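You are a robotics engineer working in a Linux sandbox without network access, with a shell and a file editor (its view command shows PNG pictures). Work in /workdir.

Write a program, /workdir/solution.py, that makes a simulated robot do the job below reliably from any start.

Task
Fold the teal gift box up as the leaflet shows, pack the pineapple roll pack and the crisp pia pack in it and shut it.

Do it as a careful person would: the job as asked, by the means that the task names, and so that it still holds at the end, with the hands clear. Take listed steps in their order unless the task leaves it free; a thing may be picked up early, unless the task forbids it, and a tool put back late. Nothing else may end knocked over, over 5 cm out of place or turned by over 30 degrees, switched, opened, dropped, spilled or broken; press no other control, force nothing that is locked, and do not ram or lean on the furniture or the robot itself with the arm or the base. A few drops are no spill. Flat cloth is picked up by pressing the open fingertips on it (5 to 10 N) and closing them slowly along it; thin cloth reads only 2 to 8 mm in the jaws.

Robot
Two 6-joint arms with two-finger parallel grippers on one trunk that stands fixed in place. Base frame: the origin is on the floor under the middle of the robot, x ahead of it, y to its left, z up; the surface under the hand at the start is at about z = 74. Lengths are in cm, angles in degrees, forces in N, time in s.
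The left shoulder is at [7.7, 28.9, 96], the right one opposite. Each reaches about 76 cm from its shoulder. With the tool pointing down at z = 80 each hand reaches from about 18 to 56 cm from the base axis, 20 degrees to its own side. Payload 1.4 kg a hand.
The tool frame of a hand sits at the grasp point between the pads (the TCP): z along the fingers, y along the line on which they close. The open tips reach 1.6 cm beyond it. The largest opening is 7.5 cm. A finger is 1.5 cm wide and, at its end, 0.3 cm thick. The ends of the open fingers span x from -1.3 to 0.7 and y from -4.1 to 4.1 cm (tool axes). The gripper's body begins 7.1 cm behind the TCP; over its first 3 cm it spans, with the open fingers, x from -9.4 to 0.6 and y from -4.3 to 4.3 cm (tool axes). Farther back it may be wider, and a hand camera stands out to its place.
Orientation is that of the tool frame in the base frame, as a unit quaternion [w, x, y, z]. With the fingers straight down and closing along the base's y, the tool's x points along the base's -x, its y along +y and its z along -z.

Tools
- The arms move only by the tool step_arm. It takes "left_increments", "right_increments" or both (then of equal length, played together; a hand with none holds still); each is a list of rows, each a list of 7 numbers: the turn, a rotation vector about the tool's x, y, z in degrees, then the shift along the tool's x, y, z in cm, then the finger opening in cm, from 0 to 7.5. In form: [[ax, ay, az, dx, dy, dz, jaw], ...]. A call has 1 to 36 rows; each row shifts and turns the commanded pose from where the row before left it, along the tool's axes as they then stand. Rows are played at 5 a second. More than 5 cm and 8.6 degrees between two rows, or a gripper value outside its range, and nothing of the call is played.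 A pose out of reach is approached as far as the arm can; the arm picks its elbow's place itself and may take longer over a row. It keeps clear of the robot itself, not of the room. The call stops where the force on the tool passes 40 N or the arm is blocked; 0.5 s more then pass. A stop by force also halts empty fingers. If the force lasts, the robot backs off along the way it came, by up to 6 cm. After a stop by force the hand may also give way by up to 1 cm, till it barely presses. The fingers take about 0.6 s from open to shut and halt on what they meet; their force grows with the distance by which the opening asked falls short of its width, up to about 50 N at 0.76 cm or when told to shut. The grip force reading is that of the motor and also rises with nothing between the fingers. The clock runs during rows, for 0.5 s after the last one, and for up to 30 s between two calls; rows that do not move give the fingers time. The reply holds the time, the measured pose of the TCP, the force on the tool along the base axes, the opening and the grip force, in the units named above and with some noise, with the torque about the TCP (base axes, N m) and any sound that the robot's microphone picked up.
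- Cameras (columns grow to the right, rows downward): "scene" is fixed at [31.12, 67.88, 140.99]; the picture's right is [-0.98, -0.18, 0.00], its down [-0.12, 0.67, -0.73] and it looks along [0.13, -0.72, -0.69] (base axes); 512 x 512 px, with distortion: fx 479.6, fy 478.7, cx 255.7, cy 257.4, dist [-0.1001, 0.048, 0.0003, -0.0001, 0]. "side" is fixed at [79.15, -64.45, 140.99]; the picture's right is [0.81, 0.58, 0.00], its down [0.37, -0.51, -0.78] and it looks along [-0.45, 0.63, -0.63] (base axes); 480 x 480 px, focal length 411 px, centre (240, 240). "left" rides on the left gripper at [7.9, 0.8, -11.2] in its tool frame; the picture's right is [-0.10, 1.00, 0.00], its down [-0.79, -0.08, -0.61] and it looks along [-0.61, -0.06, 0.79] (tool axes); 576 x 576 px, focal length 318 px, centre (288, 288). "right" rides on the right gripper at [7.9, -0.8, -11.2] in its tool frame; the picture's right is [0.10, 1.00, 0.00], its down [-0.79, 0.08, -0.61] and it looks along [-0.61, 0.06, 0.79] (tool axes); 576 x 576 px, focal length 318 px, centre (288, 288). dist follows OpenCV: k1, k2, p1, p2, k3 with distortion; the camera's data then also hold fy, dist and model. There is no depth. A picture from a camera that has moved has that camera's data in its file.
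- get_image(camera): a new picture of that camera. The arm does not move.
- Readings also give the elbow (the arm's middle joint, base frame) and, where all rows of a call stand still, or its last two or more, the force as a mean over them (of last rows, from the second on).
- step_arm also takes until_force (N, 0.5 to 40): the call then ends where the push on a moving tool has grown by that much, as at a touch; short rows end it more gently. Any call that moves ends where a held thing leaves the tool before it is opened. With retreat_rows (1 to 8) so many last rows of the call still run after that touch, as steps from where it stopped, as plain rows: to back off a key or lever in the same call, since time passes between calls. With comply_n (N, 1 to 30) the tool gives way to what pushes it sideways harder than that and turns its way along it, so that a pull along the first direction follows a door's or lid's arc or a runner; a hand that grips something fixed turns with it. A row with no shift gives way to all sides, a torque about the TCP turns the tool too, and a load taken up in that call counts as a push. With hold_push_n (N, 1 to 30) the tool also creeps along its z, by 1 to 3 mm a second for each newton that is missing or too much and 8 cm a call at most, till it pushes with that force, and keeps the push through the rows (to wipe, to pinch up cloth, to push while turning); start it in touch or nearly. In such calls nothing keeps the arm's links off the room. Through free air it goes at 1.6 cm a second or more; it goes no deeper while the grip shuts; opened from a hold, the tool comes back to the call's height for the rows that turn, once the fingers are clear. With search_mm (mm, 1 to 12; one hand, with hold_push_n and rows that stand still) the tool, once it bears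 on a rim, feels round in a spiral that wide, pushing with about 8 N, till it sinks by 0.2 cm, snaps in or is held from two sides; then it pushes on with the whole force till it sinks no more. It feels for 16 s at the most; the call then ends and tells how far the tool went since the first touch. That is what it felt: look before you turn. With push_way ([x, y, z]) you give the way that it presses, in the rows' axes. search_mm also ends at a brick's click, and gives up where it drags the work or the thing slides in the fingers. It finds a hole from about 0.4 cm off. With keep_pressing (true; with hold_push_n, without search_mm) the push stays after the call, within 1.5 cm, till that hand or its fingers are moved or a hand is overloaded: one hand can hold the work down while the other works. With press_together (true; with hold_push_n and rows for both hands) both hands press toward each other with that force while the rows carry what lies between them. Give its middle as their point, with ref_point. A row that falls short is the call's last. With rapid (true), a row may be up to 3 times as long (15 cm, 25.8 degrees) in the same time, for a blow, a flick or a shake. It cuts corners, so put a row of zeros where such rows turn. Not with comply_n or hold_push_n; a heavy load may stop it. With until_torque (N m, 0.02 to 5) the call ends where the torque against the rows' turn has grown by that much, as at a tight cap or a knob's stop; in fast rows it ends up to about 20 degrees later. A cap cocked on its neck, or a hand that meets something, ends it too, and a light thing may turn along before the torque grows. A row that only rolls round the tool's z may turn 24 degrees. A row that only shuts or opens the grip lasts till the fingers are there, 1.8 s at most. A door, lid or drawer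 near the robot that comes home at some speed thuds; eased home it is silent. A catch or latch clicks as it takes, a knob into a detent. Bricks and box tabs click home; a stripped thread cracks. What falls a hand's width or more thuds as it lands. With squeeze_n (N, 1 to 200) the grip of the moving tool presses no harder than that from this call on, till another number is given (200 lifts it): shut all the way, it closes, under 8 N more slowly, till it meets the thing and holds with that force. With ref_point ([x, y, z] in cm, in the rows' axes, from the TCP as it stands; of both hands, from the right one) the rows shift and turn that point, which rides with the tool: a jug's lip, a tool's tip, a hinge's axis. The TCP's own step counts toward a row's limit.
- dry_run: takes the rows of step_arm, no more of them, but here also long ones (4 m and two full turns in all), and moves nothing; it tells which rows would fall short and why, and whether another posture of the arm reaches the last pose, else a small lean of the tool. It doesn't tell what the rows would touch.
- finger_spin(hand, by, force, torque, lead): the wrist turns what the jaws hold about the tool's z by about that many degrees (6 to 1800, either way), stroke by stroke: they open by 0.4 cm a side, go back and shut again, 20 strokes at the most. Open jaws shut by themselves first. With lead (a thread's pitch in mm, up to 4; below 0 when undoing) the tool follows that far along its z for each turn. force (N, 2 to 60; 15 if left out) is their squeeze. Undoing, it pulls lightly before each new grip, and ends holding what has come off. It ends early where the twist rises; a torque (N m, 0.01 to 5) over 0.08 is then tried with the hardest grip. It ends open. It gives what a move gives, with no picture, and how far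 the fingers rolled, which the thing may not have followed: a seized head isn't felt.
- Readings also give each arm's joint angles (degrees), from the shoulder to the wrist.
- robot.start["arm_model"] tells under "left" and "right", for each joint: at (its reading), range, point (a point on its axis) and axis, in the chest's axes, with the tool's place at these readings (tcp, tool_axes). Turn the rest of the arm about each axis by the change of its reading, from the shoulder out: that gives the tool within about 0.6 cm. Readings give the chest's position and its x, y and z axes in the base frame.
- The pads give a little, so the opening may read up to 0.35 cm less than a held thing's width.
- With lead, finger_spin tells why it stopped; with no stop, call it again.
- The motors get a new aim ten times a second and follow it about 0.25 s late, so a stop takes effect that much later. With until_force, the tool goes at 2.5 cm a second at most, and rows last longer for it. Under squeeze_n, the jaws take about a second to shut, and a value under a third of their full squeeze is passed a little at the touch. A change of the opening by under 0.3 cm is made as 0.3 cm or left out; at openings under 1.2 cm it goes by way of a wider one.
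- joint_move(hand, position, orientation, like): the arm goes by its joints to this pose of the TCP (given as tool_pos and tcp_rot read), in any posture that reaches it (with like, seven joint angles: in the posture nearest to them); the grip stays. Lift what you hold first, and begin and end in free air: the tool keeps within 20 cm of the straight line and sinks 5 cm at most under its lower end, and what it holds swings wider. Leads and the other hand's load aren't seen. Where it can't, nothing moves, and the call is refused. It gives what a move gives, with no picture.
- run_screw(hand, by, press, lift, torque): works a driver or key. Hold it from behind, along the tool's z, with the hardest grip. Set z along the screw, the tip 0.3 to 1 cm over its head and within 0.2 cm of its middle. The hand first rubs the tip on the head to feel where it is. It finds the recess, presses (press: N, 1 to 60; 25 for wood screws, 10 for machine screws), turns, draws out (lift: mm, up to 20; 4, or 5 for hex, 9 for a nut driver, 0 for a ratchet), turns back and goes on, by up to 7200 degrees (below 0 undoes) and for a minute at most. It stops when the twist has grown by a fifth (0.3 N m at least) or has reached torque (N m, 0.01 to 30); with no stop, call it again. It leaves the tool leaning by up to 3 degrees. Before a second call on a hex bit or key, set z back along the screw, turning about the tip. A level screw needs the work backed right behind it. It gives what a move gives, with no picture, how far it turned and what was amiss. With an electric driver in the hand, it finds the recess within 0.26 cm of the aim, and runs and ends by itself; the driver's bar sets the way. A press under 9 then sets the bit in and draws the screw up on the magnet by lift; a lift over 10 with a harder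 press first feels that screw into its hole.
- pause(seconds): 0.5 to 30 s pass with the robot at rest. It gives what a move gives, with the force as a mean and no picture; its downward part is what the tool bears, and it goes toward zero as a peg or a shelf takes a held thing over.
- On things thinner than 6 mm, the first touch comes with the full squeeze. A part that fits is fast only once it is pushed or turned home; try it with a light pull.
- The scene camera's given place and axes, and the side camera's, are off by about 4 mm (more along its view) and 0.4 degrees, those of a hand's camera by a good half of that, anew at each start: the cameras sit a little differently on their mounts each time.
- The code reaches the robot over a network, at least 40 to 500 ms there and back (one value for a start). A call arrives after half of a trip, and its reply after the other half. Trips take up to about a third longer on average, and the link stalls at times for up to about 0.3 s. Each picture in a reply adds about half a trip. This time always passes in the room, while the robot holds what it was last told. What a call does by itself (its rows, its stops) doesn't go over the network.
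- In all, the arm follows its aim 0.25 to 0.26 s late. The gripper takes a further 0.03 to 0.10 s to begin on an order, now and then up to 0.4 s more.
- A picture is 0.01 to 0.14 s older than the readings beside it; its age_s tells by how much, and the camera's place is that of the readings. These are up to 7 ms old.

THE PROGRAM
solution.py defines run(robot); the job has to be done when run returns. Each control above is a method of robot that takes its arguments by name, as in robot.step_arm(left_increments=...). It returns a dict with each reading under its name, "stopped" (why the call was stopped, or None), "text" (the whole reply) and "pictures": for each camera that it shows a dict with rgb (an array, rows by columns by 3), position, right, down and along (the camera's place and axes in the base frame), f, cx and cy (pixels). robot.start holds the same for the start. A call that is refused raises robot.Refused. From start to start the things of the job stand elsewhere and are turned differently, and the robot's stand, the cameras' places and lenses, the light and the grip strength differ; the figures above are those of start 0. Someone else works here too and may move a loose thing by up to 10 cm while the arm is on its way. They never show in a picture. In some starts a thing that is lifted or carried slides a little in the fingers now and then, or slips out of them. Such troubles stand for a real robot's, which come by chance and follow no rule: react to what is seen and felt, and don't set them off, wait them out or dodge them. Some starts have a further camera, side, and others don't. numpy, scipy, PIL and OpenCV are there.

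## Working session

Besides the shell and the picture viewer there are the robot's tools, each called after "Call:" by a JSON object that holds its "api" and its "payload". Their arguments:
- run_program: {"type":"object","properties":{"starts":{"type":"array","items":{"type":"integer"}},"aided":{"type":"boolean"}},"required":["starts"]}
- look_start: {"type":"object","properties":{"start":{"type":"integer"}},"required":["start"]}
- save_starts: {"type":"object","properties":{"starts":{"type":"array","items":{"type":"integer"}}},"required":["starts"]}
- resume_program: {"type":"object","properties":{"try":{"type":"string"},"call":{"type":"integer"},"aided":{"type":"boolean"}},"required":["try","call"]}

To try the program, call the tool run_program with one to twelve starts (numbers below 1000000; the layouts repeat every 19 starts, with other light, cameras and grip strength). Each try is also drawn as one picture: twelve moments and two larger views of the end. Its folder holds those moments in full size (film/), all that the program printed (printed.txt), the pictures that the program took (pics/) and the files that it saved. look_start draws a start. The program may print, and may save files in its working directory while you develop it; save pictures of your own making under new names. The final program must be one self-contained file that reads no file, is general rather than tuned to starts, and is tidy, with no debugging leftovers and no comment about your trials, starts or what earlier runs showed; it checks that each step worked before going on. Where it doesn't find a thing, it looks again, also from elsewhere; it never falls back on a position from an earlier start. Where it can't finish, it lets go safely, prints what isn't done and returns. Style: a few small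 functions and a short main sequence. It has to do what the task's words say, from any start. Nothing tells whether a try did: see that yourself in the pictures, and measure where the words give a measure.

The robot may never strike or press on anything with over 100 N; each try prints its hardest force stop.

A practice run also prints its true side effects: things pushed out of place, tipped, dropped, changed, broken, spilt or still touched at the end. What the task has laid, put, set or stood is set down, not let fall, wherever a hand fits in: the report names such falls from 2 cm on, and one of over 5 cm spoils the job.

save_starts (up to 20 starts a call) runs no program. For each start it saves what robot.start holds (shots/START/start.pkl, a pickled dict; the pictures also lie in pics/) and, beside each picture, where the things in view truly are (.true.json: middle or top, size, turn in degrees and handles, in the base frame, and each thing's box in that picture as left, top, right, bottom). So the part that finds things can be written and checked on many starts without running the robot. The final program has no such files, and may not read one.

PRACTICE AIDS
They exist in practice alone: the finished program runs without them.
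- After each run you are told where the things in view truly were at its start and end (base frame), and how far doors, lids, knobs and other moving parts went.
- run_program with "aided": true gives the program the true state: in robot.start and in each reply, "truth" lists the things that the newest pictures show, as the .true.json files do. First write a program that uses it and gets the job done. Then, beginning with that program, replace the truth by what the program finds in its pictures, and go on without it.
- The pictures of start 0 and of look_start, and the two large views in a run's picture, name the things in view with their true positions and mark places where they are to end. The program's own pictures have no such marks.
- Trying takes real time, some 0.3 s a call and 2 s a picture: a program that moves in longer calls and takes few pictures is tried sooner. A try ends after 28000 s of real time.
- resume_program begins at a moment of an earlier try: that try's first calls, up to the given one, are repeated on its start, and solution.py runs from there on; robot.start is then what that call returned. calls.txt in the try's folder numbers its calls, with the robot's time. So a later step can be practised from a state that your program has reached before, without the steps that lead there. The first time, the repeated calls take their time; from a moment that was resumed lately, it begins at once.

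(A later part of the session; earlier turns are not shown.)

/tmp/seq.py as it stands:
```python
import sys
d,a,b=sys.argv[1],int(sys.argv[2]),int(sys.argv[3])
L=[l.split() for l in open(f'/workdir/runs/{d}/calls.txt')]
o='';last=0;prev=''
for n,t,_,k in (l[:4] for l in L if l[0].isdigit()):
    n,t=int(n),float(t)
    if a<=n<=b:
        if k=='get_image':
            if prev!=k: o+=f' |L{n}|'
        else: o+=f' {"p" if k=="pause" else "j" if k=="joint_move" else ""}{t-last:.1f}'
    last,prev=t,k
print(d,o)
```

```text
start 175: the program ran to its end; ended at 1298 s after 716 calls; force stops 0; side effects: none; picture: runs/169_start175/film.png
truly, at the start (base frame, cm): teal gift box middle [29.0, -3.9, 74.1], turned -126.0 degrees; pineapple roll pack middle [30.8, 30.5, 74.9], turned -60.0 degrees; teal gift box inside top [29.3, -4.2, 74.3], turned -126.0 degrees; crisp pia pack middle [27.9, -35.3, 74.9], turned -145.0 degrees; teal gift box right back ear middle [29.8, -17.7, 74.1], turned to 0.0 degrees (shut 90.0, open 0.0); teal gift box right outer wall middle [22.2, -13.1, 74.1], turned to -0.0 degrees (shut 90.0, open 0.0); teal gift box back wall middle [36.2, -9.2, 74.1], turned to -0.0 degrees (shut 90.0, open 0.0); teal gift box right wall top middle [20.2, -15.8, 74.1], turned to 0.0 degrees (shut 90.0, open 0.0); teal gift box right lid wing middle [37.8, -22.1, 74.1], turned to 0.0 degrees (shut 90.0, open 0.0); teal gift box right inner wall middle [18.3, -18.5, 74.1], turned to 0.0 degrees (shut 90.0, open 0.0); teal gift box left front ear middle [28.2, 9.9, 74.1], turned to -0.0 degrees (shut 90.0, open 0.0); teal gift box lid middle [43.3, -14.5, 74.1], turned to -0.0 degrees (shut 90.0, open 0.0); teal gift box front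 wall middle [21.8, 1.4, 74.1], turned to 0.0 degrees (shut 90.0, open 0.0); teal gift box left outer wall middle [35.8, 5.3, 74.1], turned to -0.0 degrees (shut 90.0, open 0.0); teal gift box right front ear middle [15.6, -7.2, 74.1], turned to -0.0 degrees (shut 90.0, open 0.0); teal gift box left wall top middle [37.8, 8.0, 74.1], turned to 0.0 degrees (shut 90.0, open 0.0)
truly, at the end (base frame, cm): teal gift box right wall top middle [42.0, -8.9, 80.3], turned to 88.1 degrees (shut 90.0, open 0.0); teal gift box left wall top middle [41.3, 7.1, 80.3], turned to 87.4 degrees (shut 90.0, open 0.0); teal gift box right outer wall middle [42.0, -9.2, 77.2], turned to 89.5 degrees (shut 90.0, open 0.0); teal gift box left outer wall middle [41.3, 7.5, 77.2], turned to 89.6 degrees (shut 90.0, open 0.0); teal gift box right lid wing middle [42.0, -8.0, 77.8], turned to 92.4 degrees (shut 90.0, open 0.0); teal gift box right inner wall middle [42.0, -8.5, 77.3], turned to 91.2 degrees (shut 90.0, open 0.0); teal gift box left lid wing middle [41.3, 6.3, 77.8], turned to 91.1 degrees (shut 90.0, open 0.0); teal gift box left inner wall middle [41.3, 6.8, 77.3], turned to 91.9 degrees (shut 90.0, open 0.0); teal gift box lid middle [41.7, -0.9, 80.0], turned to 91.0 degrees (shut 90.0, open 0.0); teal gift box front wall middle [35.7, -1.1, 77.2], turned to 89.2 degrees (shut 90.0, open 0.0); teal gift box back wall middle [47.5, -0.6, 77.2], turned to 91.2 degrees (shut 90.0, open 0.0)
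truly, parts that move: teal gift box right back ear turns from 90 (shut) to 0 (open) degrees: 0 at the start, -23 to 158.8 on the way, 89.5 at the end; teal gift box right outer wall turns from 90 (shut) to 0 (open) degrees: -0 at the start, -0.1 to 90.4 on the way, 89.5 at the end; teal gift box back wall turns from 90 (shut) to 0 (open) degrees: -0 at the start, -0.1 to 146.4 on the way, 91.2 at the end; teal gift box right wall top turns from 90 (shut) to 0 (open) degrees: 0 at the start, 0 to 98.6 on the way, 88.1 at the end; teal gift box right lid wing turns from 90 (shut) to 0 (open) degrees: 0 at the start, -4.6 to 170 on the way, 92.4 at the end; teal gift box right inner wall turns from 90 (shut) to 0 (open) degrees: 0 at the start, 0 to 107.6 on the way, 91.2 at the end; teal gift box left front ear turns from 90 (shut) to 0 (open) degrees: -0 at the start, -24.5 to 155.5 on the way, 89.5 at the end; teal gift box lid turns from 90 (shut) to 0 (open) degrees: -0 at the start, -2.5 to 91.1 on the way, 91 at the end
The box is folded, packed and shut.

start 176: the program ran to its end; ended at 1258 s after 741 calls; force stops 0; side effects: none; picture: runs/169_start176/film.png
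truly, at the start (base frame, cm): teal gift box middle [31.3, 11.2, 74.1], turned -72.0 degrees; pineapple roll pack middle [36.8, 38.0, 74.9], turned 74.0 degrees; teal gift box inside top [31.7, 11.4, 74.3], turned -72.0 degrees; crisp pia pack middle [31.4, -27.5, 74.9], turned -92.0 degrees; teal gift box left back ear middle [36.4, 24.1, 74.1], turned to 0.0 degrees (shut 90.0, open 0.0); teal gift box left outer wall middle [27.8, 22.1, 74.1], turned to -0.0 degrees (shut 90.0, open 0.0); teal gift box left wall top middle [26.7, 25.3, 74.1], turned to 0.0 degrees (shut 90.0, open 0.0); teal gift box left inner wall middle [25.7, 28.4, 74.1], turned to 0.0 degrees (shut 90.0, open 0.0); teal gift box left lid wing middle [45.3, 25.8, 74.1], turned to 0.0 degrees (shut 90.0, open 0.0); teal gift box back wall middle [39.9, 14.1, 74.1], turned to -0.0 degrees (shut 90.0, open 0.0); teal gift box lid middle [48.2, 16.8, 74.1], turned to -0.0 degrees (shut 90.0, open 0.0); teal gift box left front ear middle [19.6, 18.5, 74.1], turned to -0.0 degrees (shut 90.0, open 0.0); teal gift box front wall middle [22.9, 8.4, 74.1], turned to 0.0 degrees (shut 90.0, open 0.0); teal gift box tuck flap middle [56.2, 19.5, 74.1], turned to -0.0 degrees (shut 90.0, open 0.0); teal gift box right back ear middle [43.1, 3.9, 74.1], turned to 0.0 degrees (shut 90.0, open 0.0); teal gift box right lid wing middle [51.3, 7.9, 74.1], turned to 0.0 degrees (shut 90.0, open 0.0)
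truly, at the end (base frame, cm): teal gift box left wall top middle [42.5, 7.7, 80.3], turned to 84.5 degrees (shut 90.0, open 0.0); teal gift box right wall top middle [43.3, -8.3, 80.3], turned to 84.9 degrees (shut 90.0, open 0.0); teal gift box left outer wall middle [42.5, 8.0, 77.2], turned to 89.6 degrees (shut 90.0, open 0.0); teal gift box right outer wall middle [43.3, -8.7, 77.2], turned to 89.6 degrees (shut 90.0, open 0.0); teal gift box left inner wall middle [42.6, 7.3, 77.3], turned to 94.7 degrees (shut 90.0, open 0.0); teal gift box right lid wing middle [43.3, -7.5, 77.8], turned to 91.2 degrees (shut 90.0, open 0.0); teal gift box right inner wall middle [43.3, -7.9, 77.3], turned to 94.4 degrees (shut 90.0, open 0.0); teal gift box lid middle [42.9, -0.3, 80.0], turned to 91.0 degrees (shut 90.0, open 0.0); teal gift box front wall middle [37.0, -0.6, 77.2], turned to 89.2 degrees (shut 90.0, open 0.0); teal gift box back wall middle [48.7, 0.0, 77.2], turned to 91.2 degrees (shut 90.0, open 0.0)
truly, parts that move: teal gift box left back ear turns from 90 (shut) to 0 (open) degrees: 0 at the start, -25 to 163 on the way, 89.5 at the end; teal gift box left outer wall turns from 90 (shut) to 0 (open) degrees: -0 at the start, -0.1 to 90.4 on the way, 89.6 at the end; teal gift box left wall top turns from 90 (shut) to 0 (open) degrees: 0 at the start, 0 to 99.1 on the way, 84.5 at the end; teal gift box left inner wall turns from 90 (shut) to 0 (open) degrees: 0 at the start, 0 to 111.2 on the way, 94.7 at the end; teal gift box left lid wing turns from 90 (shut) to 0 (open) degrees: 0 at the start, 0 to 172 on the way, 94.2 at the end; teal gift box back wall turns from 90 (shut) to 0 (open) degrees: -0 at the start, -0 to 146.6 on the way,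 91.2 at the end; teal gift box lid turns from 90 (shut) to 0 (open) degrees: -0 at the start, -2.8 to 91.1 on the way, 91 at the end; teal gift box left front ear turns from 90 (shut) to 0 (open) degrees: -0 at the start, -24.2 to 156.9 on the way, 89.5 at the end
The box is folded, packed and shut.

start 177: the program ran to its end; ended at 346 s after 250 calls; force stops 0; side effects: none; picture: runs/169_start177/film.png
truly, at the start (base frame, cm): teal gift box middle [41.7, -7.7, 74.1], turned -83.0 degrees; pineapple roll pack middle [47.8, 19.1, 74.9], turned 153.0 degrees; teal gift box inside top [42.1, -7.7, 74.3], turned -83.0 degrees; crisp pia pack middle [57.2, -32.4, 74.9], turned -55.0 degrees; teal gift box right inner wall middle [43.9, -25.7, 74.1], turned to 0.0 degrees (shut 90.0, open 0.0); teal gift box left inner wall middle [39.6, 10.3, 74.1], turned to 0.0 degrees (shut 90.0, open 0.0); teal gift box right wall top middle [43.5, -22.4, 74.1], turned to 0.0 degrees (shut 90.0, open 0.0); teal gift box right front ear middle [34.2, -19.3, 74.1], turned to -0.0 degrees (shut 90.0, open 0.0)
truly, at the end (base frame, cm): teal gift box middle [35.2, -1.6, 74.1], turned -89.0 degrees; pineapple roll pack middle [38.4, 39.0, 74.9], turned 179.0 degrees; teal gift box inside top [35.6, -1.6, 74.3], turned -89.0 degrees; crisp pia pack middle [37.9, -40.2, 74.9], turned 0.0 degrees; teal gift box right inner wall middle [35.4, -19.8, 74.2], turned to -0.0 degrees (shut 90.0, open 0.0); teal gift box left inner wall middle [35.0, 16.5, 74.2], turned to -0.0 degrees (shut 90.0, open 0.0); teal gift box right wall top middle [35.4, -16.4, 74.2], turned to -0.1 degrees (shut 90.0, open 0.0); teal gift box left wall top middle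 [35.0, 13.1, 74.2], turned to -0.0 degrees (shut 90.0, open 0.0); teal gift box right lid wing middle [50.3, -10.9, 81.9], turned to 0.1 degrees (shut 90.0, open 0.0); teal gift box right outer wall middle [35.3, -13.0, 74.2], turned to 0.3 degrees (shut 90.0, open 0.0); teal gift box left lid wing middle [49.8, 7.9, 82.2], turned to 11.7 degrees (shut 90.0, open 0.0); teal gift box right back ear middle [43.4, -12.2, 76.0], turned to 0.0 degrees (shut 90.0, open 0.0); teal gift box right front ear middle [26.7, -12.4, 75.2], turned to -0.1 degrees (shut 90.0, open 0.0); teal gift box left outer wall middle [35.0, 9.8, 74.2], turned to 0.3 degrees (shut 90.0, open 0.0); teal gift box left back ear middle [43.2, 9.1, 76.0], turned to 0.1 degrees (shut 90.0, open 0.0); teal gift box left front ear middle [26.4, 8.9, 75.2], turned to 0.0 degrees (shut 90.0, open 0.0)
truly, parts that move: teal gift box right inner wall turns from 90 (shut) to 0 (open) degrees: 0 at the start, 0 to 0 on the way, -0 at the end; teal gift box left inner wall turns from 90 (shut) to 0 (open) degrees: 0 at the start, 0 to 0 on the way, -0 at the end; teal gift box right wall top turns from 90 (shut) to 0 (open) degrees: 0 at the start, -0.1 to 0 on the way, -0.1 at the end; teal gift box right front ear turns from 90 (shut) to 0 (open) degrees: -0 at the start, -0.1 to -0 on the way, -0.1 at the end; teal gift box right outer wall turns from 90 (shut) to 0 (open) degrees: -0 at the start, -0 to 0.4 on the way, 0.3 at the end; teal gift box front wall turns from 90 (shut) to 0 (open) degrees: 0 at the start, 0 to 51 on the way, 20.6 at the end; teal gift box left wall top turns from 90 (shut) to 0 (open) degrees: 0 at the start, 0 to 0 on the way, -0 at the end; teal gift box right back ear turns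 from 90 (shut) to 0 (open) degrees: 0 at the start, 0 to 0 on the way, 0 at the end
Stopped: could not move the box into reach. Not done: lift the flaps, stand the front and back walls up, fold the ears in, roll the sides over, put the packs in, fold the wings in, shut the box

start 178: the program ran to its end; ended at 1130 s after 733 calls; force stops 0; side effects: none; picture: runs/169_start178/film.png
truly, at the start (base frame, cm): teal gift box middle [48.2, 6.4, 74.1], turned -158.0 degrees; pineapple roll pack middle [41.9, 35.2, 74.9], turned -12.0 degrees; teal gift box inside top [48.4, 6.1, 74.3], turned -158.0 degrees; crisp pia pack middle [41.4, -30.1, 74.9], turned 67.0 degrees; teal gift box right inner wall middle [31.5, -0.5, 74.1], turned to 0.0 degrees (shut 90.0, open 0.0); teal gift box right wall top middle [34.5, 0.8, 74.1], turned to 0.0 degrees (shut 90.0, open 0.0); teal gift box right back ear middle [41.8, -5.8, 74.1], turned to 0.0 degrees (shut 90.0, open 0.0); teal gift box right outer wall middle [37.7, 2.1, 74.1], turned to -0.0 degrees (shut 90.0, open 0.0); teal gift box right lid wing middle [46.3, -13.7, 74.1], turned to 0.0 degrees (shut 90.0, open 0.0); teal gift box right front ear middle [35.1, 10.6, 74.1], turned to -0.0 degrees (shut 90.0, open 0.0); teal gift box back wall middle [51.6, -1.9, 74.1], turned to -0.0 degrees (shut 90.0, open 0.0); teal gift box front wall middle [44.8, 14.7, 74.1], turned to 0.0 degrees (shut 90.0, open 0.0); teal gift box lid middle [55.0, -10.0, 74.1], turned to -0.0 degrees (shut 90.0, open 0.0); teal gift box tuck flap middle [58.2, -17.8, 74.1], turned to -0.0 degrees (shut 90.0, open 0.0); teal gift box left front ear middle [54.7, 18.6, 74.1], turned to -0.0 degrees (shut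 90.0, open 0.0); teal gift box left back ear middle [61.4, 2.3, 74.1], turned to 0.0 degrees (shut 90.0, open 0.0)
truly, at the end (base frame, cm): teal gift box right wall top middle [43.1, -8.5, 80.3], turned to 86.6 degrees (shut 90.0, open 0.0); teal gift box left wall top middle [41.7, 7.5, 80.3], turned to 86.2 degrees (shut 90.0, open 0.0); teal gift box right outer wall middle [43.1, -8.8, 77.2], turned to 89.6 degrees (shut 90.0, open 0.0); teal gift box left outer wall middle [41.7, 7.8, 77.2], turned to 89.6 degrees (shut 90.0, open 0.0); teal gift box right lid wing middle [43.0, -7.5, 77.8], turned to 93.5 degrees (shut 90.0, open 0.0); teal gift box right inner wall middle [43.1, -8.1, 77.3], turned to 92.7 degrees (shut 90.0, open 0.0); teal gift box left lid wing middle [41.8, 6.6, 77.8], turned to 91.8 degrees (shut 90.0, open 0.0); teal gift box left inner wall middle [41.8, 7.1, 77.3], turned to 93.2 degrees (shut 90.0, open 0.0); teal gift box lid middle [42.4, -0.5, 80.0], turned to 91.0 degrees (shut 90.0, open 0.0); teal gift box front wall middle [36.5, -1.0, 77.2], turned to 89.2 degrees (shut 90.0, open 0.0); teal gift box back wall middle [48.2, 0.0, 77.2], turned to 91.2 degrees (shut 90.0, open 0.0)
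truly, parts that move: teal gift box right inner wall turns from 90 (shut) to 0 (open) degrees: 0 at the start, 0 to 109.3 on the way, 92.7 at the end; teal gift box right wall top turns from 90 (shut) to 0 (open) degrees: 0 at the start, 0 to 98.8 on the way, 86.6 at the end; teal gift box right back ear turns from 90 (shut) to 0 (open) degrees: 0 at the start, -22.8 to 155.8 on the way, 89.6 at the end; teal gift box right outer wall turns from 90 (shut) to 0 (open) degrees: -0 at the start, -0.1 to 90.4 on the way, 89.6 at the end; teal gift box right lid wing turns from 90 (shut) to 0 (open) degrees: 0 at the start, -4.8 to 172 on the way, 93.5 at the end; teal gift box right front ear turns from 90 (shut) to 0 (open) degrees: -0 at the start, -27.3 to 153.2 on the way, 89.5 at the end; teal gift box back wall turns from 90 (shut) to 0 (open) degrees: -0 at the start, -0 to 146.5 on the way, 91.2 at the end; teal gift box front wall turns from 90 (shut) to 0 (open) degrees: 0 at the start, 0 to 147.2 on the way, 89.2 at the end
The box is folded, packed and shut.

start 179: the program ran to its end; ended at 1151 s after 757 calls; force stops 0; side effects: none; picture: runs/169_start179/film.png
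truly, at the start (base frame, cm): teal gift box middle [27.5, -6.9, 74.1], turned -68.0 degrees; pineapple roll pack middle [29.7, 28.3, 74.9], turned -104.0 degrees; teal gift box inside top [27.9, -6.8, 74.3], turned -68.0 degrees; crisp pia pack middle [49.8, -31.3, 74.9], turned -146.0 degrees; teal gift box left back ear middle [31.7, 6.2, 74.1], turned to 0.0 degrees (shut 90.0, open 0.0); teal gift box left lid wing middle [40.5, 8.6, 74.1], turned to 0.0 degrees (shut 90.0, open 0.0); teal gift box left wall top middle [22.0, 6.8, 74.1], turned to 0.0 degrees (shut 90.0, open 0.0); teal gift box left outer wall middle [23.2, 3.7, 74.1], turned to -0.0 degrees (shut 90.0, open 0.0); teal gift box left inner wall middle [20.7, 9.9, 74.1], turned to 0.0 degrees (shut 90.0, open 0.0); teal gift box back wall middle [35.8, -3.5, 74.1], turned to -0.0 degrees (shut 90.0, open 0.0); teal gift box lid middle [44.0, -0.2, 74.1], turned to -0.0 degrees (shut 90.0, open 0.0); teal gift box left front ear middle [15.4, -0.4, 74.1], turned to -0.0 degrees (shut 90.0, open 0.0); teal gift box tuck flap middle [51.8, 2.9, 74.1], turned to -0.0 degrees (shut 90.0, open 0.0); teal gift box front wall middle [19.3, -10.3, 74.1], turned to 0.0 degrees (shut 90.0, open 0.0); teal gift box right lid wing middle [47.6, -8.9, 74.1], turned to 0.0 degrees (shut 90.0, open 0.0); teal gift box right back ear middle [39.7, -13.4, 74.1], turned to 0.0 degrees (shut 90.0, open 0.0)
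truly, at the end (base frame, cm): teal gift box left wall top middle [42.4, 8.4, 80.3], turned to 84.4 degrees (shut 90.0, open 0.0); teal gift box right wall top middle [43.5, -7.6, 80.3], turned to 84.7 degrees (shut 90.0, open 0.0); teal gift box left outer wall middle [42.4, 8.7, 77.2], turned to 89.6 degrees (shut 90.0, open 0.0); teal gift box left inner wall middle [42.5, 8.0, 77.3], turned to 94.9 degrees (shut 90.0, open 0.0); teal gift box right outer wall middle [43.5, -7.9, 77.2], turned to 89.6 degrees (shut 90.0, open 0.0); teal gift box right lid wing middle [43.4, -6.7, 77.8], turned to 91.4 degrees (shut 90.0, open 0.0); teal gift box right inner wall middle [43.5, -7.2, 77.3], turned to 94.6 degrees (shut 90.0, open 0.0); teal gift box lid middle [43.0, 0.4, 80.0], turned to 91.0 degrees (shut 90.0, open 0.0); teal gift box front wall middle [37.0, 0.0, 77.2], turned to 89.2 degrees (shut 90.0, open 0.0); teal gift box back wall middle [48.8, 0.8, 77.2], turned to 91.2 degrees (shut 90.0, open 0.0); gift box leaflet middle [70.8, -7.3, 87.3], turned -89.0 degrees
truly, parts that move: teal gift box left back ear turns from 90 (shut) to 0 (open) degrees: 0 at the start, -26.9 to 159.9 on the way, 89.5 at the end; teal gift box left lid wing turns from 90 (shut) to 0 (open) degrees: 0 at the start, 0 to 172 on the way, 94.2 at the end; teal gift box left wall top turns from 90 (shut) to 0 (open) degrees: 0 at the start, 0 to 98.4 on the way, 84.4 at the end; teal gift box left outer wall turns from 90 (shut) to 0 (open) degrees: -0 at the start, -0.1 to 90.4 on the way, 89.6 at the end; teal gift box left inner wall turns from 90 (shut) to 0 (open) degrees: 0 at the start, 0 to 109.7 on the way, 94.9 at the end; teal gift box back wall turns from 90 (shut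) to 0 (open) degrees: -0 at the start, -0 to 147.3 on the way, 91.2 at the end; teal gift box lid turns from 90 (shut) to 0 (open) degrees: -0 at the start, -3 to 91.1 on the way, 91 at the end; teal gift box left front ear turns from 90 (shut) to 0 (open) degrees: -0 at the start, -26 to 156.4 on the way, 89.5 at the end
The box is folded, packed and shut.

start 180: the program ran to its end; ended at 1079 s after 728 calls; force stops 0; side effects: none; picture: runs/169_start180/film.png
truly, at the start (base frame, cm): teal gift box middle [33.3, 13.9, 74.1], turned -105.0 degrees; pineapple roll pack middle [38.6, 42.9, 74.9], turned -148.0 degrees; teal gift box inside top [33.7, 13.8, 74.3], turned -105.0 degrees; crisp pia pack middle [37.6, -31.3, 74.9], turned 93.0 degrees; teal gift box right inner wall middle [28.6, -3.6, 74.1], turned to 0.0 degrees (shut 90.0, open 0.0); teal gift box left inner wall middle [38.0, 31.4, 74.1], turned to 0.0 degrees (shut 90.0, open 0.0); teal gift box left wall top middle [37.2, 28.2, 74.1], turned to 0.0 degrees (shut 90.0, open 0.0); teal gift box right wall top middle [29.5, -0.3, 74.1], turned to 0.0 degrees (shut 90.0, open 0.0); teal gift box left outer wall middle [36.3, 24.9, 74.1], turned to -0.0 degrees (shut 90.0, open 0.0); teal gift box left front ear middle [27.6, 26.5, 74.1], turned to -0.0 degrees (shut 90.0, open 0.0); teal gift box right outer wall middle [30.3, 2.9, 74.1], turned to -0.0 degrees (shut 90.0, open 0.0); teal gift box right front ear middle [22.0, 6.0, 74.1], turned to -0.0 degrees (shut 90.0, open 0.0); teal gift box left back ear middle [44.6, 21.9, 74.1], turned to 0.0 degrees (shut 90.0, open 0.0); teal gift box right back ear middle [39.1, 1.4, 74.1], turned to 0.0 degrees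 (shut 90.0, open 0.0); teal gift box front wall middle [24.7, 16.3, 74.1], turned to 0.0 degrees (shut 90.0, open 0.0); teal gift box back wall middle [42.0, 11.6, 74.1], turned to -0.0 degrees (shut 90.0, open 0.0)
truly, at the end (base frame, cm): teal gift box right wall top middle [44.3, -8.0, 80.3], turned to 84.3 degrees (shut 90.0, open 0.0); teal gift box left wall top middle [43.4, 8.0, 80.3], turned to 83.5 degrees (shut 90.0, open 0.0); teal gift box right outer wall middle [44.4, -8.3, 77.2], turned to 89.6 degrees (shut 90.0, open 0.0); teal gift box left outer wall middle [43.4, 8.3, 77.2], turned to 89.6 degrees (shut 90.0, open 0.0); teal gift box right lid wing middle [44.3, -7.2, 77.8], turned to 90.9 degrees (shut 90.0, open 0.0); teal gift box right inner wall middle [44.3, -7.6, 77.3], turned to 95.0 degrees (shut 90.0, open 0.0); teal gift box left inner wall middle [43.5, 7.6, 77.3], turned to 95.8 degrees (shut 90.0, open 0.0); teal gift box lid middle [43.9, 0.0, 80.0], turned to 91.0 degrees (shut 90.0, open 0.0); teal gift box front wall middle [38.0, -0.3, 77.2], turned to 89.2 degrees (shut 90.0, open 0.0); teal gift box back wall middle [49.7, 0.3, 77.2], turned to 91.2 degrees (shut 90.0, open 0.0)
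truly, parts that move: teal gift box right inner wall turns from 90 (shut) to 0 (open) degrees: 0 at the start, 0 to 109.4 on the way, 95 at the end; teal gift box left inner wall turns from 90 (shut) to 0 (open) degrees: 0 at the start, 0 to 110 on the way, 95.8 at the end; teal gift box left wall top turns from 90 (shut) to 0 (open) degrees: 0 at the start, 0 to 98.2 on the way, 83.5 at the end; teal gift box right wall top turns from 90 (shut) to 0 (open) degrees: 0 at the start, 0 to 98.3 on the way, 84.3 at the end; teal gift box left outer wall turns from 90 (shut) to 0 (open) degrees: -0 at the start, -0.1 to 90.4 on the way, 89.6 at the end; teal gift box left front ear turns from 90 (shut) to 0 (open) degrees: -0 at the start, -25.9 to 157.4 on the way, 89.5 at the end; teal gift box right outer wall turns from 90 (shut) to 0 (open) degrees: -0 at the start, -0.1 to 90.4 on the way, 89.6 at the end; teal gift box right front ear turns from 90 (shut) to 0 (open) degrees: -0 at the start, -26.9 to 148.8 on the way, 89.5 at the end
The box is folded, packed and shut.

start 181: the program ran to its end; ended at 1036 s after 716 calls; force stops 0; side effects: none; picture: runs/169_start181/film.png
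truly, at the start (base frame, cm): teal gift box middle [32.6, 8.4, 74.1], turned -96.0 degrees; pineapple roll pack middle [23.6, 42.3, 74.9], turned 67.0 degrees; teal gift box inside top [33.0, 8.3, 74.3], turned -96.0 degrees; crisp pia pack middle [40.2, -23.1, 74.9], turned -176.0 degrees; teal gift box left wall top middle [34.3, 23.0, 74.1], turned to 0.0 degrees (shut 90.0, open 0.0); teal gift box left outer wall middle [33.9, 19.7, 74.1], turned to -0.0 degrees (shut 90.0, open 0.0); teal gift box right wall top middle [31.0, -6.3, 74.1], turned to 0.0 degrees (shut 90.0, open 0.0); teal gift box left inner wall middle [34.6, 26.4, 74.1], turned to 0.0 degrees (shut 90.0, open 0.0); teal gift box right inner wall middle [30.6, -9.7, 74.1], turned to 0.0 degrees (shut 90.0, open 0.0); teal gift box right outer wall middle [31.4, -3.0, 74.1], turned to -0.0 degrees (shut 90.0, open 0.0); teal gift box right front ear middle [22.7, -1.2, 74.1], turned to -0.0 degrees (shut 90.0, open 0.0); teal gift box left front ear middle [25.0, 19.9, 74.1], turned to -0.0 degrees (shut 90.0, open 0.0); teal gift box left back ear middle [42.6, 17.9, 74.1], turned to 0.0 degrees (shut 90.0, open 0.0); teal gift box right back ear middle [40.2, -3.2, 74.1], turned to 0.0 degrees (shut 90.0, open 0.0); teal gift box front wall middle [23.8, 9.3, 74.1], turned to 0.0 degrees (shut 90.0, open 0.0); teal gift box back wall middle [41.5, 7.4, 74.1], turned to -0.0 degrees (shut 90.0, open 0.0)
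truly, at the end (base frame, cm): teal gift box left wall top middle [43.1, 8.0, 80.3], turned to 84.7 degrees (shut 90.0, open 0.0); teal gift box right wall top middle [43.9, -8.1, 80.3], turned to 88.9 degrees (shut 90.0, open 0.0); teal gift box left outer wall middle [43.0, 8.3, 77.2], turned to 89.6 degrees (shut 90.0, open 0.0); teal gift box left inner wall middle [43.1, 7.6, 77.3], turned to 94.6 degrees (shut 90.0, open 0.0); teal gift box left lid wing middle [43.1, 7.0, 77.8], turned to 92.7 degrees (shut 90.0, open 0.0); teal gift box right outer wall middle [44.0, -8.4, 77.2], turned to 89.5 degrees (shut 90.0, open 0.0); teal gift box right lid wing middle [43.9, -7.1, 77.8], turned to 93.4 degrees (shut 90.0, open 0.0); teal gift box right inner wall middle [43.9, -7.7, 77.3], turned to 90.4 degrees (shut 90.0, open 0.0); teal gift box lid middle [43.5, 0.0, 80.0], turned to 91.0 degrees (shut 90.0, open 0.0); teal gift box front wall middle [37.6, -0.4, 77.2], turned to 89.2 degrees (shut 90.0, open 0.0); teal gift box back wall middle [49.3, 0.3, 77.2], turned to 91.2 degrees (shut 90.0, open 0.0); gift box leaflet middle [71.9, 10.0, 87.3], turned -90.0 degrees
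truly, parts that move: teal gift box left wall top turns from 90 (shut) to 0 (open) degrees: 0 at the start, 0 to 98.4 on the way, 84.7 at the end; teal gift box left outer wall turns from 90 (shut) to 0 (open) degrees: -0 at the start, -0.1 to 90.5 on the way, 89.6 at the end; teal gift box right wall top turns from 90 (shut) to 0 (open) degrees: 0 at the start, -0.1 to 98.3 on the way, 88.9 at the end; teal gift box left inner wall turns from 90 (shut) to 0 (open) degrees: 0 at the start, 0 to 112.5 on the way, 94.6 at the end; teal gift box right inner wall turns from 90 (shut) to 0 (open) degrees: 0 at the start, 0 to 106.7 on the way, 90.4 at the end; teal gift box right outer wall turns from 90 (shut) to 0 (open) degrees: -0 at the start, -0.2 to 90.4 on the way, 89.5 at the end; teal gift box right front ear turns from 90 (shut) to 0 (open) degrees: -0 at the start, -26.9 to 159 on the way, 89.5 at the end; teal gift box left front ear turns from 90 (shut) to 0 (open) degrees: -0 at the start, -25.3 to 151 on the way, 89.5 at the end
The box is folded, packed and shut.

start 182: the program ran to its end; ended at 1168 s after 769 calls; force stops 0; side effects: none; picture: runs/169_start182/film.png
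truly, at the start (base frame, cm): teal gift box middle [33.3, 8.8, 74.1], turned -84.0 degrees; pineapple roll pack middle [29.5, 43.4, 74.9], turned 21.0 degrees; teal gift box inside top [33.7, 8.9, 74.3], turned -84.0 degrees; crisp pia pack middle [33.8, -28.7, 74.9], turned -17.0 degrees; teal gift box right front ear middle [25.7, -2.7, 74.1], turned to -0.0 degrees (shut 90.0, open 0.0); teal gift box right outer wall middle [34.6, -2.5, 74.1], turned to -0.0 degrees (shut 90.0, open 0.0); teal gift box right wall top middle [35.0, -5.9, 74.1], turned to 0.0 degrees (shut 90.0, open 0.0); teal gift box right inner wall middle [35.3, -9.2, 74.1], turned to 0.0 degrees (shut 90.0, open 0.0); teal gift box front wall middle [24.5, 7.8, 74.1], turned to 0.0 degrees (shut 90.0, open 0.0); teal gift box left outer wall middle [32.1, 20.2, 74.1], turned to -0.0 degrees (shut 90.0, open 0.0); teal gift box left front ear middle [23.4, 18.4, 74.1], turned to -0.0 degrees (shut 90.0, open 0.0); teal gift box left wall top middle [31.7, 23.5, 74.1], turned to 0.0 degrees (shut 90.0, open 0.0); teal gift box right back ear middle [43.3, -0.8, 74.1], turned to 0.0 degrees (shut 90.0, open 0.0); teal gift box left inner wall middle [31.3, 26.8, 74.1], turned to 0.0 degrees (shut 90.0, open 0.0); teal gift box left back ear middle [40.9, 20.3, 74.1], turned to 0.0 degrees (shut 90.0, open 0.0); teal gift box back wall middle [42.2, 9.8, 74.1], turned to -0.0 degrees (shut 90.0, open 0.0)
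truly, at the end (base frame, cm): teal gift box left wall top middle [42.1, 8.1, 80.3], turned to 88.6 degrees (shut 90.0, open 0.0); teal gift box right wall top middle [43.9, -7.8, 80.3], turned to 89.5 degrees (shut 90.0, open 0.0); teal gift box left outer wall middle [42.1, 8.4, 77.2], turned to 89.5 degrees (shut 90.0, open 0.0); teal gift box left inner wall middle [42.2, 7.7, 77.3], turned to 90.8 degrees (shut 90.0, open 0.0); teal gift box left lid wing middle [42.3, 7.0, 77.8], turned to 96.2 degrees (shut 90.0, open 0.0); teal gift box right outer wall middle [44.0, -8.2, 77.2], turned to 89.5 degrees (shut 90.0, open 0.0); teal gift box right lid wing middle [43.8, -7.0, 77.8], turned to 91.1 degrees (shut 90.0, open 0.0); teal gift box right inner wall middle [43.9, -7.5, 77.3], turned to 89.8 degrees (shut 90.0, open 0.0); teal gift box lid middle [43.1, 0.1, 80.0], turned to 91.1 degrees (shut 90.0, open 0.0); teal gift box front wall middle [37.1, -0.5, 77.2], turned to 89.2 degrees (shut 90.0, open 0.0); teal gift box back wall middle [48.8, 0.8, 77.2], turned to 91.2 degrees (shut 90.0, open 0.0)
truly, parts that move: teal gift box right front ear turns from 90 (shut) to 0 (open) degrees: -0 at the start, -25.3 to 154.9 on the way, 89.5 at the end; teal gift box right outer wall turns from 90 (shut) to 0 (open) degrees: -0 at the start, -0.1 to 90.4 on the way, 89.5 at the end; teal gift box right wall top turns from 90 (shut) to 0 (open) degrees: 0 at the start, 0 to 98.6 on the way, 89.5 at the end; teal gift box right inner wall turns from 90 (shut) to 0 (open) degrees: 0 at the start, 0 to 105.6 on the way, 89.8 at the end; teal gift box front wall turns from 90 (shut) to 0 (open) degrees: 0 at the start, 0 to 147.2 on the way, 89.2 at the end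; teal gift box left outer wall turns from 90 (shut) to 0 (open) degrees: -0 at the start, -0.1 to 90.4 on the way, 89.5 at the end; teal gift box left front ear turns from 90 (shut) to 0 (open) degrees: -0 at the start, -25.6 to 158.6 on the way, 89.5 at the end; teal gift box left wall top turns from 90 (shut) to 0 (open) degrees: 0 at the start, 0 to 98.8 on the way, 88.6 at the end
The box is folded, packed and shut.

start 183: the program ran to its end; ended at 1207 s after 725 calls; force stops 0; side effects: none; picture: runs/169_start183/film.png
truly, at the start (base frame, cm): teal gift box middle [32.6, -0.7, 74.1], turned -144.0 degrees; pineapple roll pack middle [53.5, 28.8, 74.9], turned -47.0 degrees; teal gift box inside top [32.8, -1.0, 74.3], turned -144.0 degrees; crisp pia pack middle [29.5, -30.9, 74.9], turned -66.0 degrees; teal gift box right back ear middle [29.1, -14.0, 74.1], turned to 0.0 degrees (shut 90.0, open 0.0); teal gift box right lid wing middle [35.2, -20.7, 74.1], turned to 0.0 degrees (shut 90.0, open 0.0); teal gift box back wall middle [37.8, -8.0, 74.1], turned to -0.0 degrees (shut 90.0, open 0.0); teal gift box right outer wall middle [23.3, -7.3, 74.1], turned to -0.0 degrees (shut 90.0, open 0.0); teal gift box right wall top middle [20.5, -9.3, 74.1], turned to -0.0 degrees (shut 90.0, open 0.0); teal gift box lid middle [42.9, -15.1, 74.1], turned to -0.0 degrees (shut 90.0, open 0.0); teal gift box right inner wall middle [17.8, -11.2, 74.1], turned to -0.0 degrees (shut 90.0, open 0.0); teal gift box right front ear middle [18.8, 0.3, 74.1], turned to -0.0 degrees (shut 90.0, open 0.0); teal gift box tuck flap middle [47.8, -21.9, 74.1], turned to -0.0 degrees (shut 90.0, open 0.0); teal gift box left back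 ear middle [46.3, -1.7, 74.1], turned to 0.0 degrees (shut 90.0, open 0.0); teal gift box left lid wing middle [50.6, -9.7, 74.1], turned to 0.0 degrees (shut 90.0, open 0.0); teal gift box front wall middle [27.4, 6.6, 74.1], turned to 0.0 degrees (shut 90.0, open 0.0)
truly, at the end (base frame, cm): teal gift box right wall top middle [42.9, -8.3, 80.3], turned to 86.6 degrees (shut 90.0, open 0.0); teal gift box left wall top middle [42.5, 7.8, 80.3], turned to 87.1 degrees (shut 90.0, open 0.0); teal gift box right outer wall middle [42.9, -8.6, 77.2], turned to 89.6 degrees (shut 90.0, open 0.0); teal gift box right inner wall middle [42.9, -7.9, 77.3], turned to 92.7 degrees (shut 90.0, open 0.0); teal gift box right lid wing middle [42.9, -7.2, 77.8], turned to 95.3 degrees (shut 90.0, open 0.0); teal gift box left outer wall middle [42.4, 8.1, 77.2], turned to 89.6 degrees (shut 90.0, open 0.0); teal gift box left lid wing middle [42.5, 6.9, 77.8], turned to 91.7 degrees (shut 90.0, open 0.0); teal gift box left inner wall middle [42.5, 7.4, 77.3], turned to 92.3 degrees (shut 90.0, open 0.0); teal gift box lid middle [42.7, -0.2, 80.0], turned to 91.0 degrees (shut 90.0, open 0.0); teal gift box front wall middle [36.7, -0.4, 77.2], turned to 89.2 degrees (shut 90.0, open 0.0); teal gift box back wall middle [48.5, -0.1, 77.2], turned to 91.2 degrees (shut 90.0, open 0.0)
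truly, parts that move: teal gift box right back ear turns from 90 (shut) to 0 (open) degrees: 0 at the start, -23.6 to 160.6 on the way, 89.8 at the end; teal gift box right lid wing turns from 90 (shut) to 0 (open) degrees: 0 at the start, -5.1 to 170.5 on the way, 95.3 at the end; teal gift box back wall turns from 90 (shut) to 0 (open) degrees: -0 at the start, -0 to 147 on the way, 91.2 at the end; teal gift box right outer wall turns from 90 (shut) to 0 (open) degrees: -0 at the start, -0.1 to 90.4 on the way, 89.6 at the end; teal gift box right wall top turns from 90 (shut) to 0 (open) degrees: -0 at the start, -0 to 99.3 on the way, 86.6 at the end; teal gift box lid turns from 90 (shut) to 0 (open) degrees: -0 at the start, -2.8 to 91.1 on the way, 91 at the end; teal gift box right inner wall turns from 90 (shut) to 0 (open) degrees: -0 at the start, -0 to 110.2 on the way, 92.7 at the end; teal gift box right front ear turns from 90 (shut) to 0 (open) degrees: -0 at the start, -26.3 to 155.1 on the way, 89.5 at the end
The box is folded, packed and shut.
```

```bash
cd /workdir; sed -n 186,365p dev/job.py; grep -n "carry(" dev/job.py; python3 /tmp/seq.py 169_start177 150 250; cat /tmp/c3.py; cat dev/cs.py
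```

```text
def shift_blank(box, *hands):
    """Draw the flat blank square before the robot, with the fingertips as pegs in the notches behind the back ears."""
    def peg(hand, pose, y, z):
        point = apply(pose, (12.3 + .4 * (y - 9), hand.sign * y, z))
        ahead, aside, _ = point - hand.pivots[0]
        return hand_at(point, attitude(np.degrees(np.arctan2(aside, ahead)), np.interp(np.hypot(ahead, aside), (38, 60), (22, 46))))

    def skim(hand, pose, y):
        """A fingertip that is pushed ahead would dig in, so it goes a little higher."""
        way = (peg(hand, pose, y, 0) - hand.goal)[:2, 3]
        ahead = way @ hand.goal[:2, 2] / np.linalg.norm(way) / np.linalg.norm(hand.goal[:2, 2])
        return hand.plan(peg(hand, pose, y, lift[hand] + .35 * max(ahead, 0)), step=.7)

    play({hand: hand.plan(peg(hand, box.pose, 11, 8), jaw=0, rest=3) for hand in hands})
    box.look()
    start, lift = box.pose, dict.fromkeys(hands, -.2)
    goal = place(np.clip(min(apply(start, [(12.2, 8.7, 0), (12.2, -8.7, 0)])[:, 0]) - 12.7, 28.5, 35), 0, 0)
    play({hand: hand.plan(peg(hand, start, 11, 6), peg(hand, start, 11, 1.2))
          + hand.plan(peg(hand, start, 11, -.5), step=.4, rest=3) for hand in hands})
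    for hand in hands:
        hand.level(TABLE)
    length = max(gap(peg(hand, start, 8.7, 0), peg(hand, goal, 8.7, 0))[0] for hand in hands)
    for stop in [(start, 9.9)] + [(blend(start, goal, share), 8.7) for share in np.linspace(0, 1 + .5 / length, int(length / 1.5) + 2)]:
        play({hand: skim(hand, *stop) for hand in hands})
        for hand in hands:
            lift[hand] = max(lift[hand] + .8 * (TABLE + .12 - hand.tip()[2]) + .2 * max(hand.lag() - 1.2, 0), -.6)
    play({hand: hand.plan(peg(hand, goal, 9.5, .8), peg(hand, goal, 10.5, 8), rest=3) for hand in hands})
    withdraw(*hands)
    box.look(dict(x=goal[0, 3], y=0, yaw=0))


def pry(box, hand, flap, edge, out, heading, pitch, top, least):
    """Lift a flat flap to a height: one finger stands behind its crease while the other draws its edge up."""
    side, foot = np.sign(turn(EZ, heading) @ EY @ out), np.array([*edge, CARD]) + out * (.7 - OPEN)
    pitch = easiest(hand, pitch + np.arange(0, 16, 5),
                    lambda pitch: [box.pose @ hand_at(foot, attitude(heading, pitch, side * lift), -side * 3.4) for lift in (-6, top)])

    def at(z, lift, width=OPEN):
        return box.pose @ hand_at(foot + z * EZ, attitude(heading, pitch, side * lift), -side * width / 2)

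    def lever(box, hand):
        hand.move(at(7, -1.5), jaw=OPEN, squeeze=200, rest=3)
        box.look()
        hand.move(at(5, -1.5), at(1.2, -1.5))
        hand.settle()
        hand.move(at(.1, -1.5), at(0, -1.5), push=[-3 * EZ, -25 * EZ], step=.5)
        hand.move(at(0, 1.5, 6.8), push=-25 * EZ, jaw=0, swing=.5, squeeze=4)
        hand.move(at(0, top, 6.7), push=-25 * EZ, swing=3, squeeze=8)
        hand.move(at(.2, top, 6.6), at(2, top), at(8, top / 2), jaw=OPEN, squeeze=200, rest=3)
        box.look({flap: max(box[flap], 14)})

    insist(box, f'lift the {flap} flap', lambda: box.height(flap) > least, lever, hand, tries=6)
    withdraw(hand)


def pry_front(box):
    hand = box.hands['left' if box['yaw'] > 4 else 'right']
    crowded = hand.sign * box['y'] < -4
    if crowded:
        hand.other.move(sided(hand.other, (30, 42, TABLE + 21), 0, 15), step=4, rest=3)
    pry(box, hand, 'front', (-11.85, 3.5 * hand.sign), -EX, -90 * hand.sign, 15, 38, 1.7)
    if crowded:
        withdraw(hand.other)


def set_up(box, left, right):
    """Bring the blank within reach. If its front may then overhang the table, that is lifted first."""
    box.look(creep=0)
    if box['x'] > 37:
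        pry_front(box)
    insist(box, 'slide the blank into place', lambda: 27.5 < box['x'] < 36.3 and abs(box['y']) < 2.5 and abs(box['yaw']) < 7,
           shift_blank, left, right, tries=6)


def lift_back(box, hand, helper):
    """Slip a finger under the raised wing and lift the lid, and the back wall with it, while the helper holds the base."""
    def at(wall, y, x=15.75, z=-.1, lid=0):
        return box.pose @ hand_at(apply(panel_pose('lid', {'back': wall, 'lid': lid}), (x, y, z)), attitude(0, max(10 - wall / 5, 0), -55))

    def hold(z):
        return box.pose @ hand_at((-1.8, -4, z), attitude(80, 30))

    helper.move(hold(7), hold(1.3), jaw=6)
    helper.settle(.4, 1)
    helper.move(hold(0), push=-3 * EZ, step=.3)
    helper.move(hold(.2), push=-13 * EZ, rest=3)
    box.look()
    hand.move(at(0, 13.2, 16.25, 7.3), at(0, 13.2, 16.25, 1.3), jaw=0)
    hand.move(at(0, 13, 16.25, .4), step=.5)
    hand.settle()
    hand.move(at(0, 11, 16.25, .4), at(0, 9.8, 16.25, 1.15), at(0, 8.5, 15.95, .85), at(0, 7.2, z=.45), push=-2 * EY, step=.5)
    walls = 8, 15, 22, 32, 42, 55, 68, 80, 92
    forces = [turn(EY, -wall) @ EZ * (crease(16, wall) + 9 * np.cos(np.radians(wall))) / 9.9 - 2 * EY for wall in walls]
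    hand.move(*[at(wall, 6.8, lid=wall / 7) for wall in walls], push=forces, step=1)
    hand.settle(.6, 1)
    hand.move(at(75, 6.8), at(55, 7), at(38, 7.3), at(36, 10, z=-.85), at(36, 14, z=-.85))
    helper.move(hold(.6), hold(7))
    withdraw(hand, helper)
    box.look({'back': 40, 'left wing': 20})


def lid_grip(hand, pose, wall, y=5.8, off=0., slant=63):
    return pose @ panel_pose('lid', {'back': wall}) @ pinch(hand, 17.2, y, slant, off)


def carry(box, hand, x, within=(1.3, 5)):
    """Slide the box by its lid until it stands square at this distance before the robot."""
    def at(pose, wall, *where):
        return hand_at(apply(lid_grip(hand, pose, wall, *where), TIP), lid_grip(hand, pose, max(wall, 60), slant=58 if x > 40 else 66)[:3, :3])

    def slide(box, hand):
        wall = box['back'] + .45 * box['lid']
        lift = .09 * max(60 - wall, 0)
        hand.move(at(box.pose, wall, 13.5, 1), jaw=6.5, squeeze=200)
        hand.move(at(box.pose, wall, 5.5, 1), at(box.pose, wall, 5.5, lift), step=1.5)
        hand.settle(.3, 1)
        clamp(hand, 'lid', 40)
        hand.move(at(goal, 88 if x > 40 else wall, 5.5, lift), step=1)
        hand.settle(.2, 2)
        hand.grip(6.5)
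        hand.move(at(goal, wall + 3), at(goal, wall + 3, 13.5), step=1.5)
        withdraw(hand)
        box.look({'x': x, 'y': 0, 'yaw': 0, 'back': wall, 'left wing': 12, 'lid': 2})

    goal = place(x, 0, 0)
    insist(box, 'move the box into reach', lambda: np.less(gap(box.pose, goal), within).all(), slide, hand)


def lift_flaps(box, left, right):
    """Get every panel that has to be taken hold of off the table."""
    def lift(box, *hands):
        pry(box, left, 'left wing', (18.3, 12.35), EY, 0, 30, 38, .65)
        lift_back(box, *hands)

    insist(box, 'lift the back wall', lambda: box['back'] > 30, lift, left, right)
    carry(box, left, 35.7)
    pry_front(box)
    for hand in right, left:
        pry(box, hand, hand.side + ' inner', (1, 20.9 * hand.sign), hand.sign * EY, 0, 15, 42, .75)


def twist_wall(box, hand, wall, grip, bend, least, leave):
    """Take a wall by its ear and hold it bent far over, until it stays standing."""
    ear = f'{hand.side} {wall} ear'

    def at(angle, out=0., sink=0., bent=None):
        bent = np.interp(angle, (40, 90, 157), (bend, 0, -22)) if bent is None else bent
        return moved(pose @ panel_pose(ear, {wall: angle, ear: bent}) @ moved(grip, y=hand.sign * out), z=-sink)

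    def near(out):
        return hand_at(apply(at(max(box[wall], 27), out, bent=box[ear]), TIP), at(first)[:3, :3])

    pose, first = box.pose, max(box[wall], 41)
    hand.move(moved(at(75, 6), z=4), moved(near(3.5), z=2), jaw=2.6, squeeze=200, rest=3)
    box.look()
    pose = box.pose
    hand.move(near(3.5), step=1)
    hand.settle(.2, 2)
    hand.move(near(0), step=1)
    hand.settle(.3, 1)
    for dwell in 20, 30, 30:
        clamp(hand, ear, 30)
        hand.move(*[at(angle, sink=.2) for angle in np.linspace(first, 157, 14)], push=-3 * EZ)
        hand.settle(.2, 1)
        box.robot.pause(seconds=dwell)
        first = least + 2
        hand.move(*[at(angle, sink=.2) for angle in np.linspace(157, first, 8)[1:]], push=-EZ)
        hand.move(at(first), jaw=3.2, rest=4)
        box.look({wall: first, f'left {wall} ear': -10, f'right {wall} ear': -10})
        if box[wall] > least:
            break
    hand.grip(0, 30)
    hand.move(at(leave, sink=.2, bent=-5), push=-3 * EZ, step=1)
    hand.grip(2.6)
    hand.move(at(leave, 4, bent=-5), moved(at(leave, 6, bent=-5), z=5))
    withdraw(hand)
    box.look({wall: leave})

293:def carry(box, hand, x, within=(1.3, 5)):
323:    carry(box, left, 35.7)
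370:    carry(box, left, 42.7)
432:        carry(box, left, 42.5, (2.2, 6))
503:        carry(box, left, 42.5, (2.2, 6))
547:    carry(box, left, 40.4)
169_start177  4.1 |L152| 2.1 1.0 1.2 1.1 2.7 2.2 4.1 3.3 |L164| 4.2 3.1 1.9 1.9 |L172| 4.4 1.3 1.0 3.8 5.4 1.0 2.5 1.9 4.1 |L185| 3.2 2.3 1.1 3.5 2.2 1.1 1.1 1.8 2.4 3.1 |L199| 3.3 2.3 1.1 3.4 1.3 1.3 1.1 2.0 2.3 3.2 |L213| 3.3 2.3 1.1 3.4 1.5 1.1 1.0 1.9 2.3 3.2 |L227| 3.3 2.3 1.0 3.7 1.7 1.1 1.0 1.9 2.3 3.1 |L241| 2.0 1.7 1.9 1.5 1.7 1.8
import sys; sys.path.insert(0,'/workdir/dev')
from replay import *
d=sys.argv[1]; T=[]
for c in map(int,sys.argv[2:]):
    row=[]
    for k in 1,2,3:
        f=glob.glob(f'/workdir/runs/{d}/pics/{picno(d,c+k):03d}_*.png')[0]; im=cv2.imread(f)
        im=im[110:370,110:370] if 'side' in f else im[:420,78:498]
        im=cv2.resize(im,(260,260),interpolation=cv2.INTER_AREA); cv2.putText(im,f'{c+k} '+f.split('_')[-1][:-4],(4,16),0,.55,(0,255,255),1); row.append(im)
    T.append(np.hstack(row))
n=len(T)//2
cv2.imwrite('/tmp/a.png',np.hstack([np.vstack(T[:n]),np.vstack(T[n:])]))
"""dev/py dev/cs.py RUN_startN call call ... : raw pictures of the looks that begin at these calls"""
from replay import *
d=sys.argv[1]; rows=[]
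G=[int(l.split()[0]) for l in open(f'/workdir/runs/{d}/calls.txt') if 'get_image' in l]
for c in map(int,sys.argv[2:]):
    row=[]
    for k in range(4):
        if c+k in G:
            f=glob.glob(f'/workdir/runs/{d}/pics/{picno(d,c+k):03d}_*.png')[0]; im=cv2.imread(f)
            if 'scene' in f: im=im[60:340,120:400]
            if 'side' in f: im=im[100:380,100:380]
            im=cv2.resize(im,(400,400),interpolation=cv2.INTER_AREA); cv2.putText(im,f'{c+k} '+f.split('_')[-1][:-4],(4,16),0,.55,(0,255,255),1); row.append(im)
        else: row.append(np.zeros((400,400,3),np.uint8))
    rows.append(np.hstack(row))
cv2.imwrite('/tmp/a.png',np.vstack(rows))
```

```bash
cd /workdir; dev/py /tmp/sheet.py 169; cat /tmp/sheet.py
```

```text
import glob,cv2,numpy as np,sys
run=sys.argv[1]
def crop(f,r):
    im=cv2.imread(f); h=cv2.cvtColor(im,cv2.COLOR_BGR2HSV)
    m=((h[...,0]>72)&(h[...,0]<100)&(h[...,1]>110)).astype(np.float32)
    if 'scene' not in f: m[300:]=0; m[:,:170]=0; m[:,420:]=0
    y,x=np.unravel_index(cv2.GaussianBlur(m,(0,0),r/2.2).argmax(),m.shape)
    return cv2.resize(cv2.getRectSubPix(im,(2*r,2*r),(float(x),float(y))),(200,200),interpolation=cv2.INTER_CUBIC)
rows=[]
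for d in sorted(glob.glob(f'/workdir/runs/{run}_start*')):
    P=lambda c:sorted(glob.glob(f'{d}/pics/*_{c}.png'),key=lambda f:int(f.split('/')[-1].split('_')[0]))
    row=np.hstack([crop(P('left')[-12],95),crop(P('right')[-12],95),crop(P('scene')[-1],70),crop(P('left')[-1],85)])
    cv2.putText(row,d[-3:],(4,18),0,.6,(0,255,255),2); rows.append(row)
cv2.imwrite('/tmp/a.png',np.hstack([np.vstack(rows[:6]),np.vstack(rows[6:])]))
```

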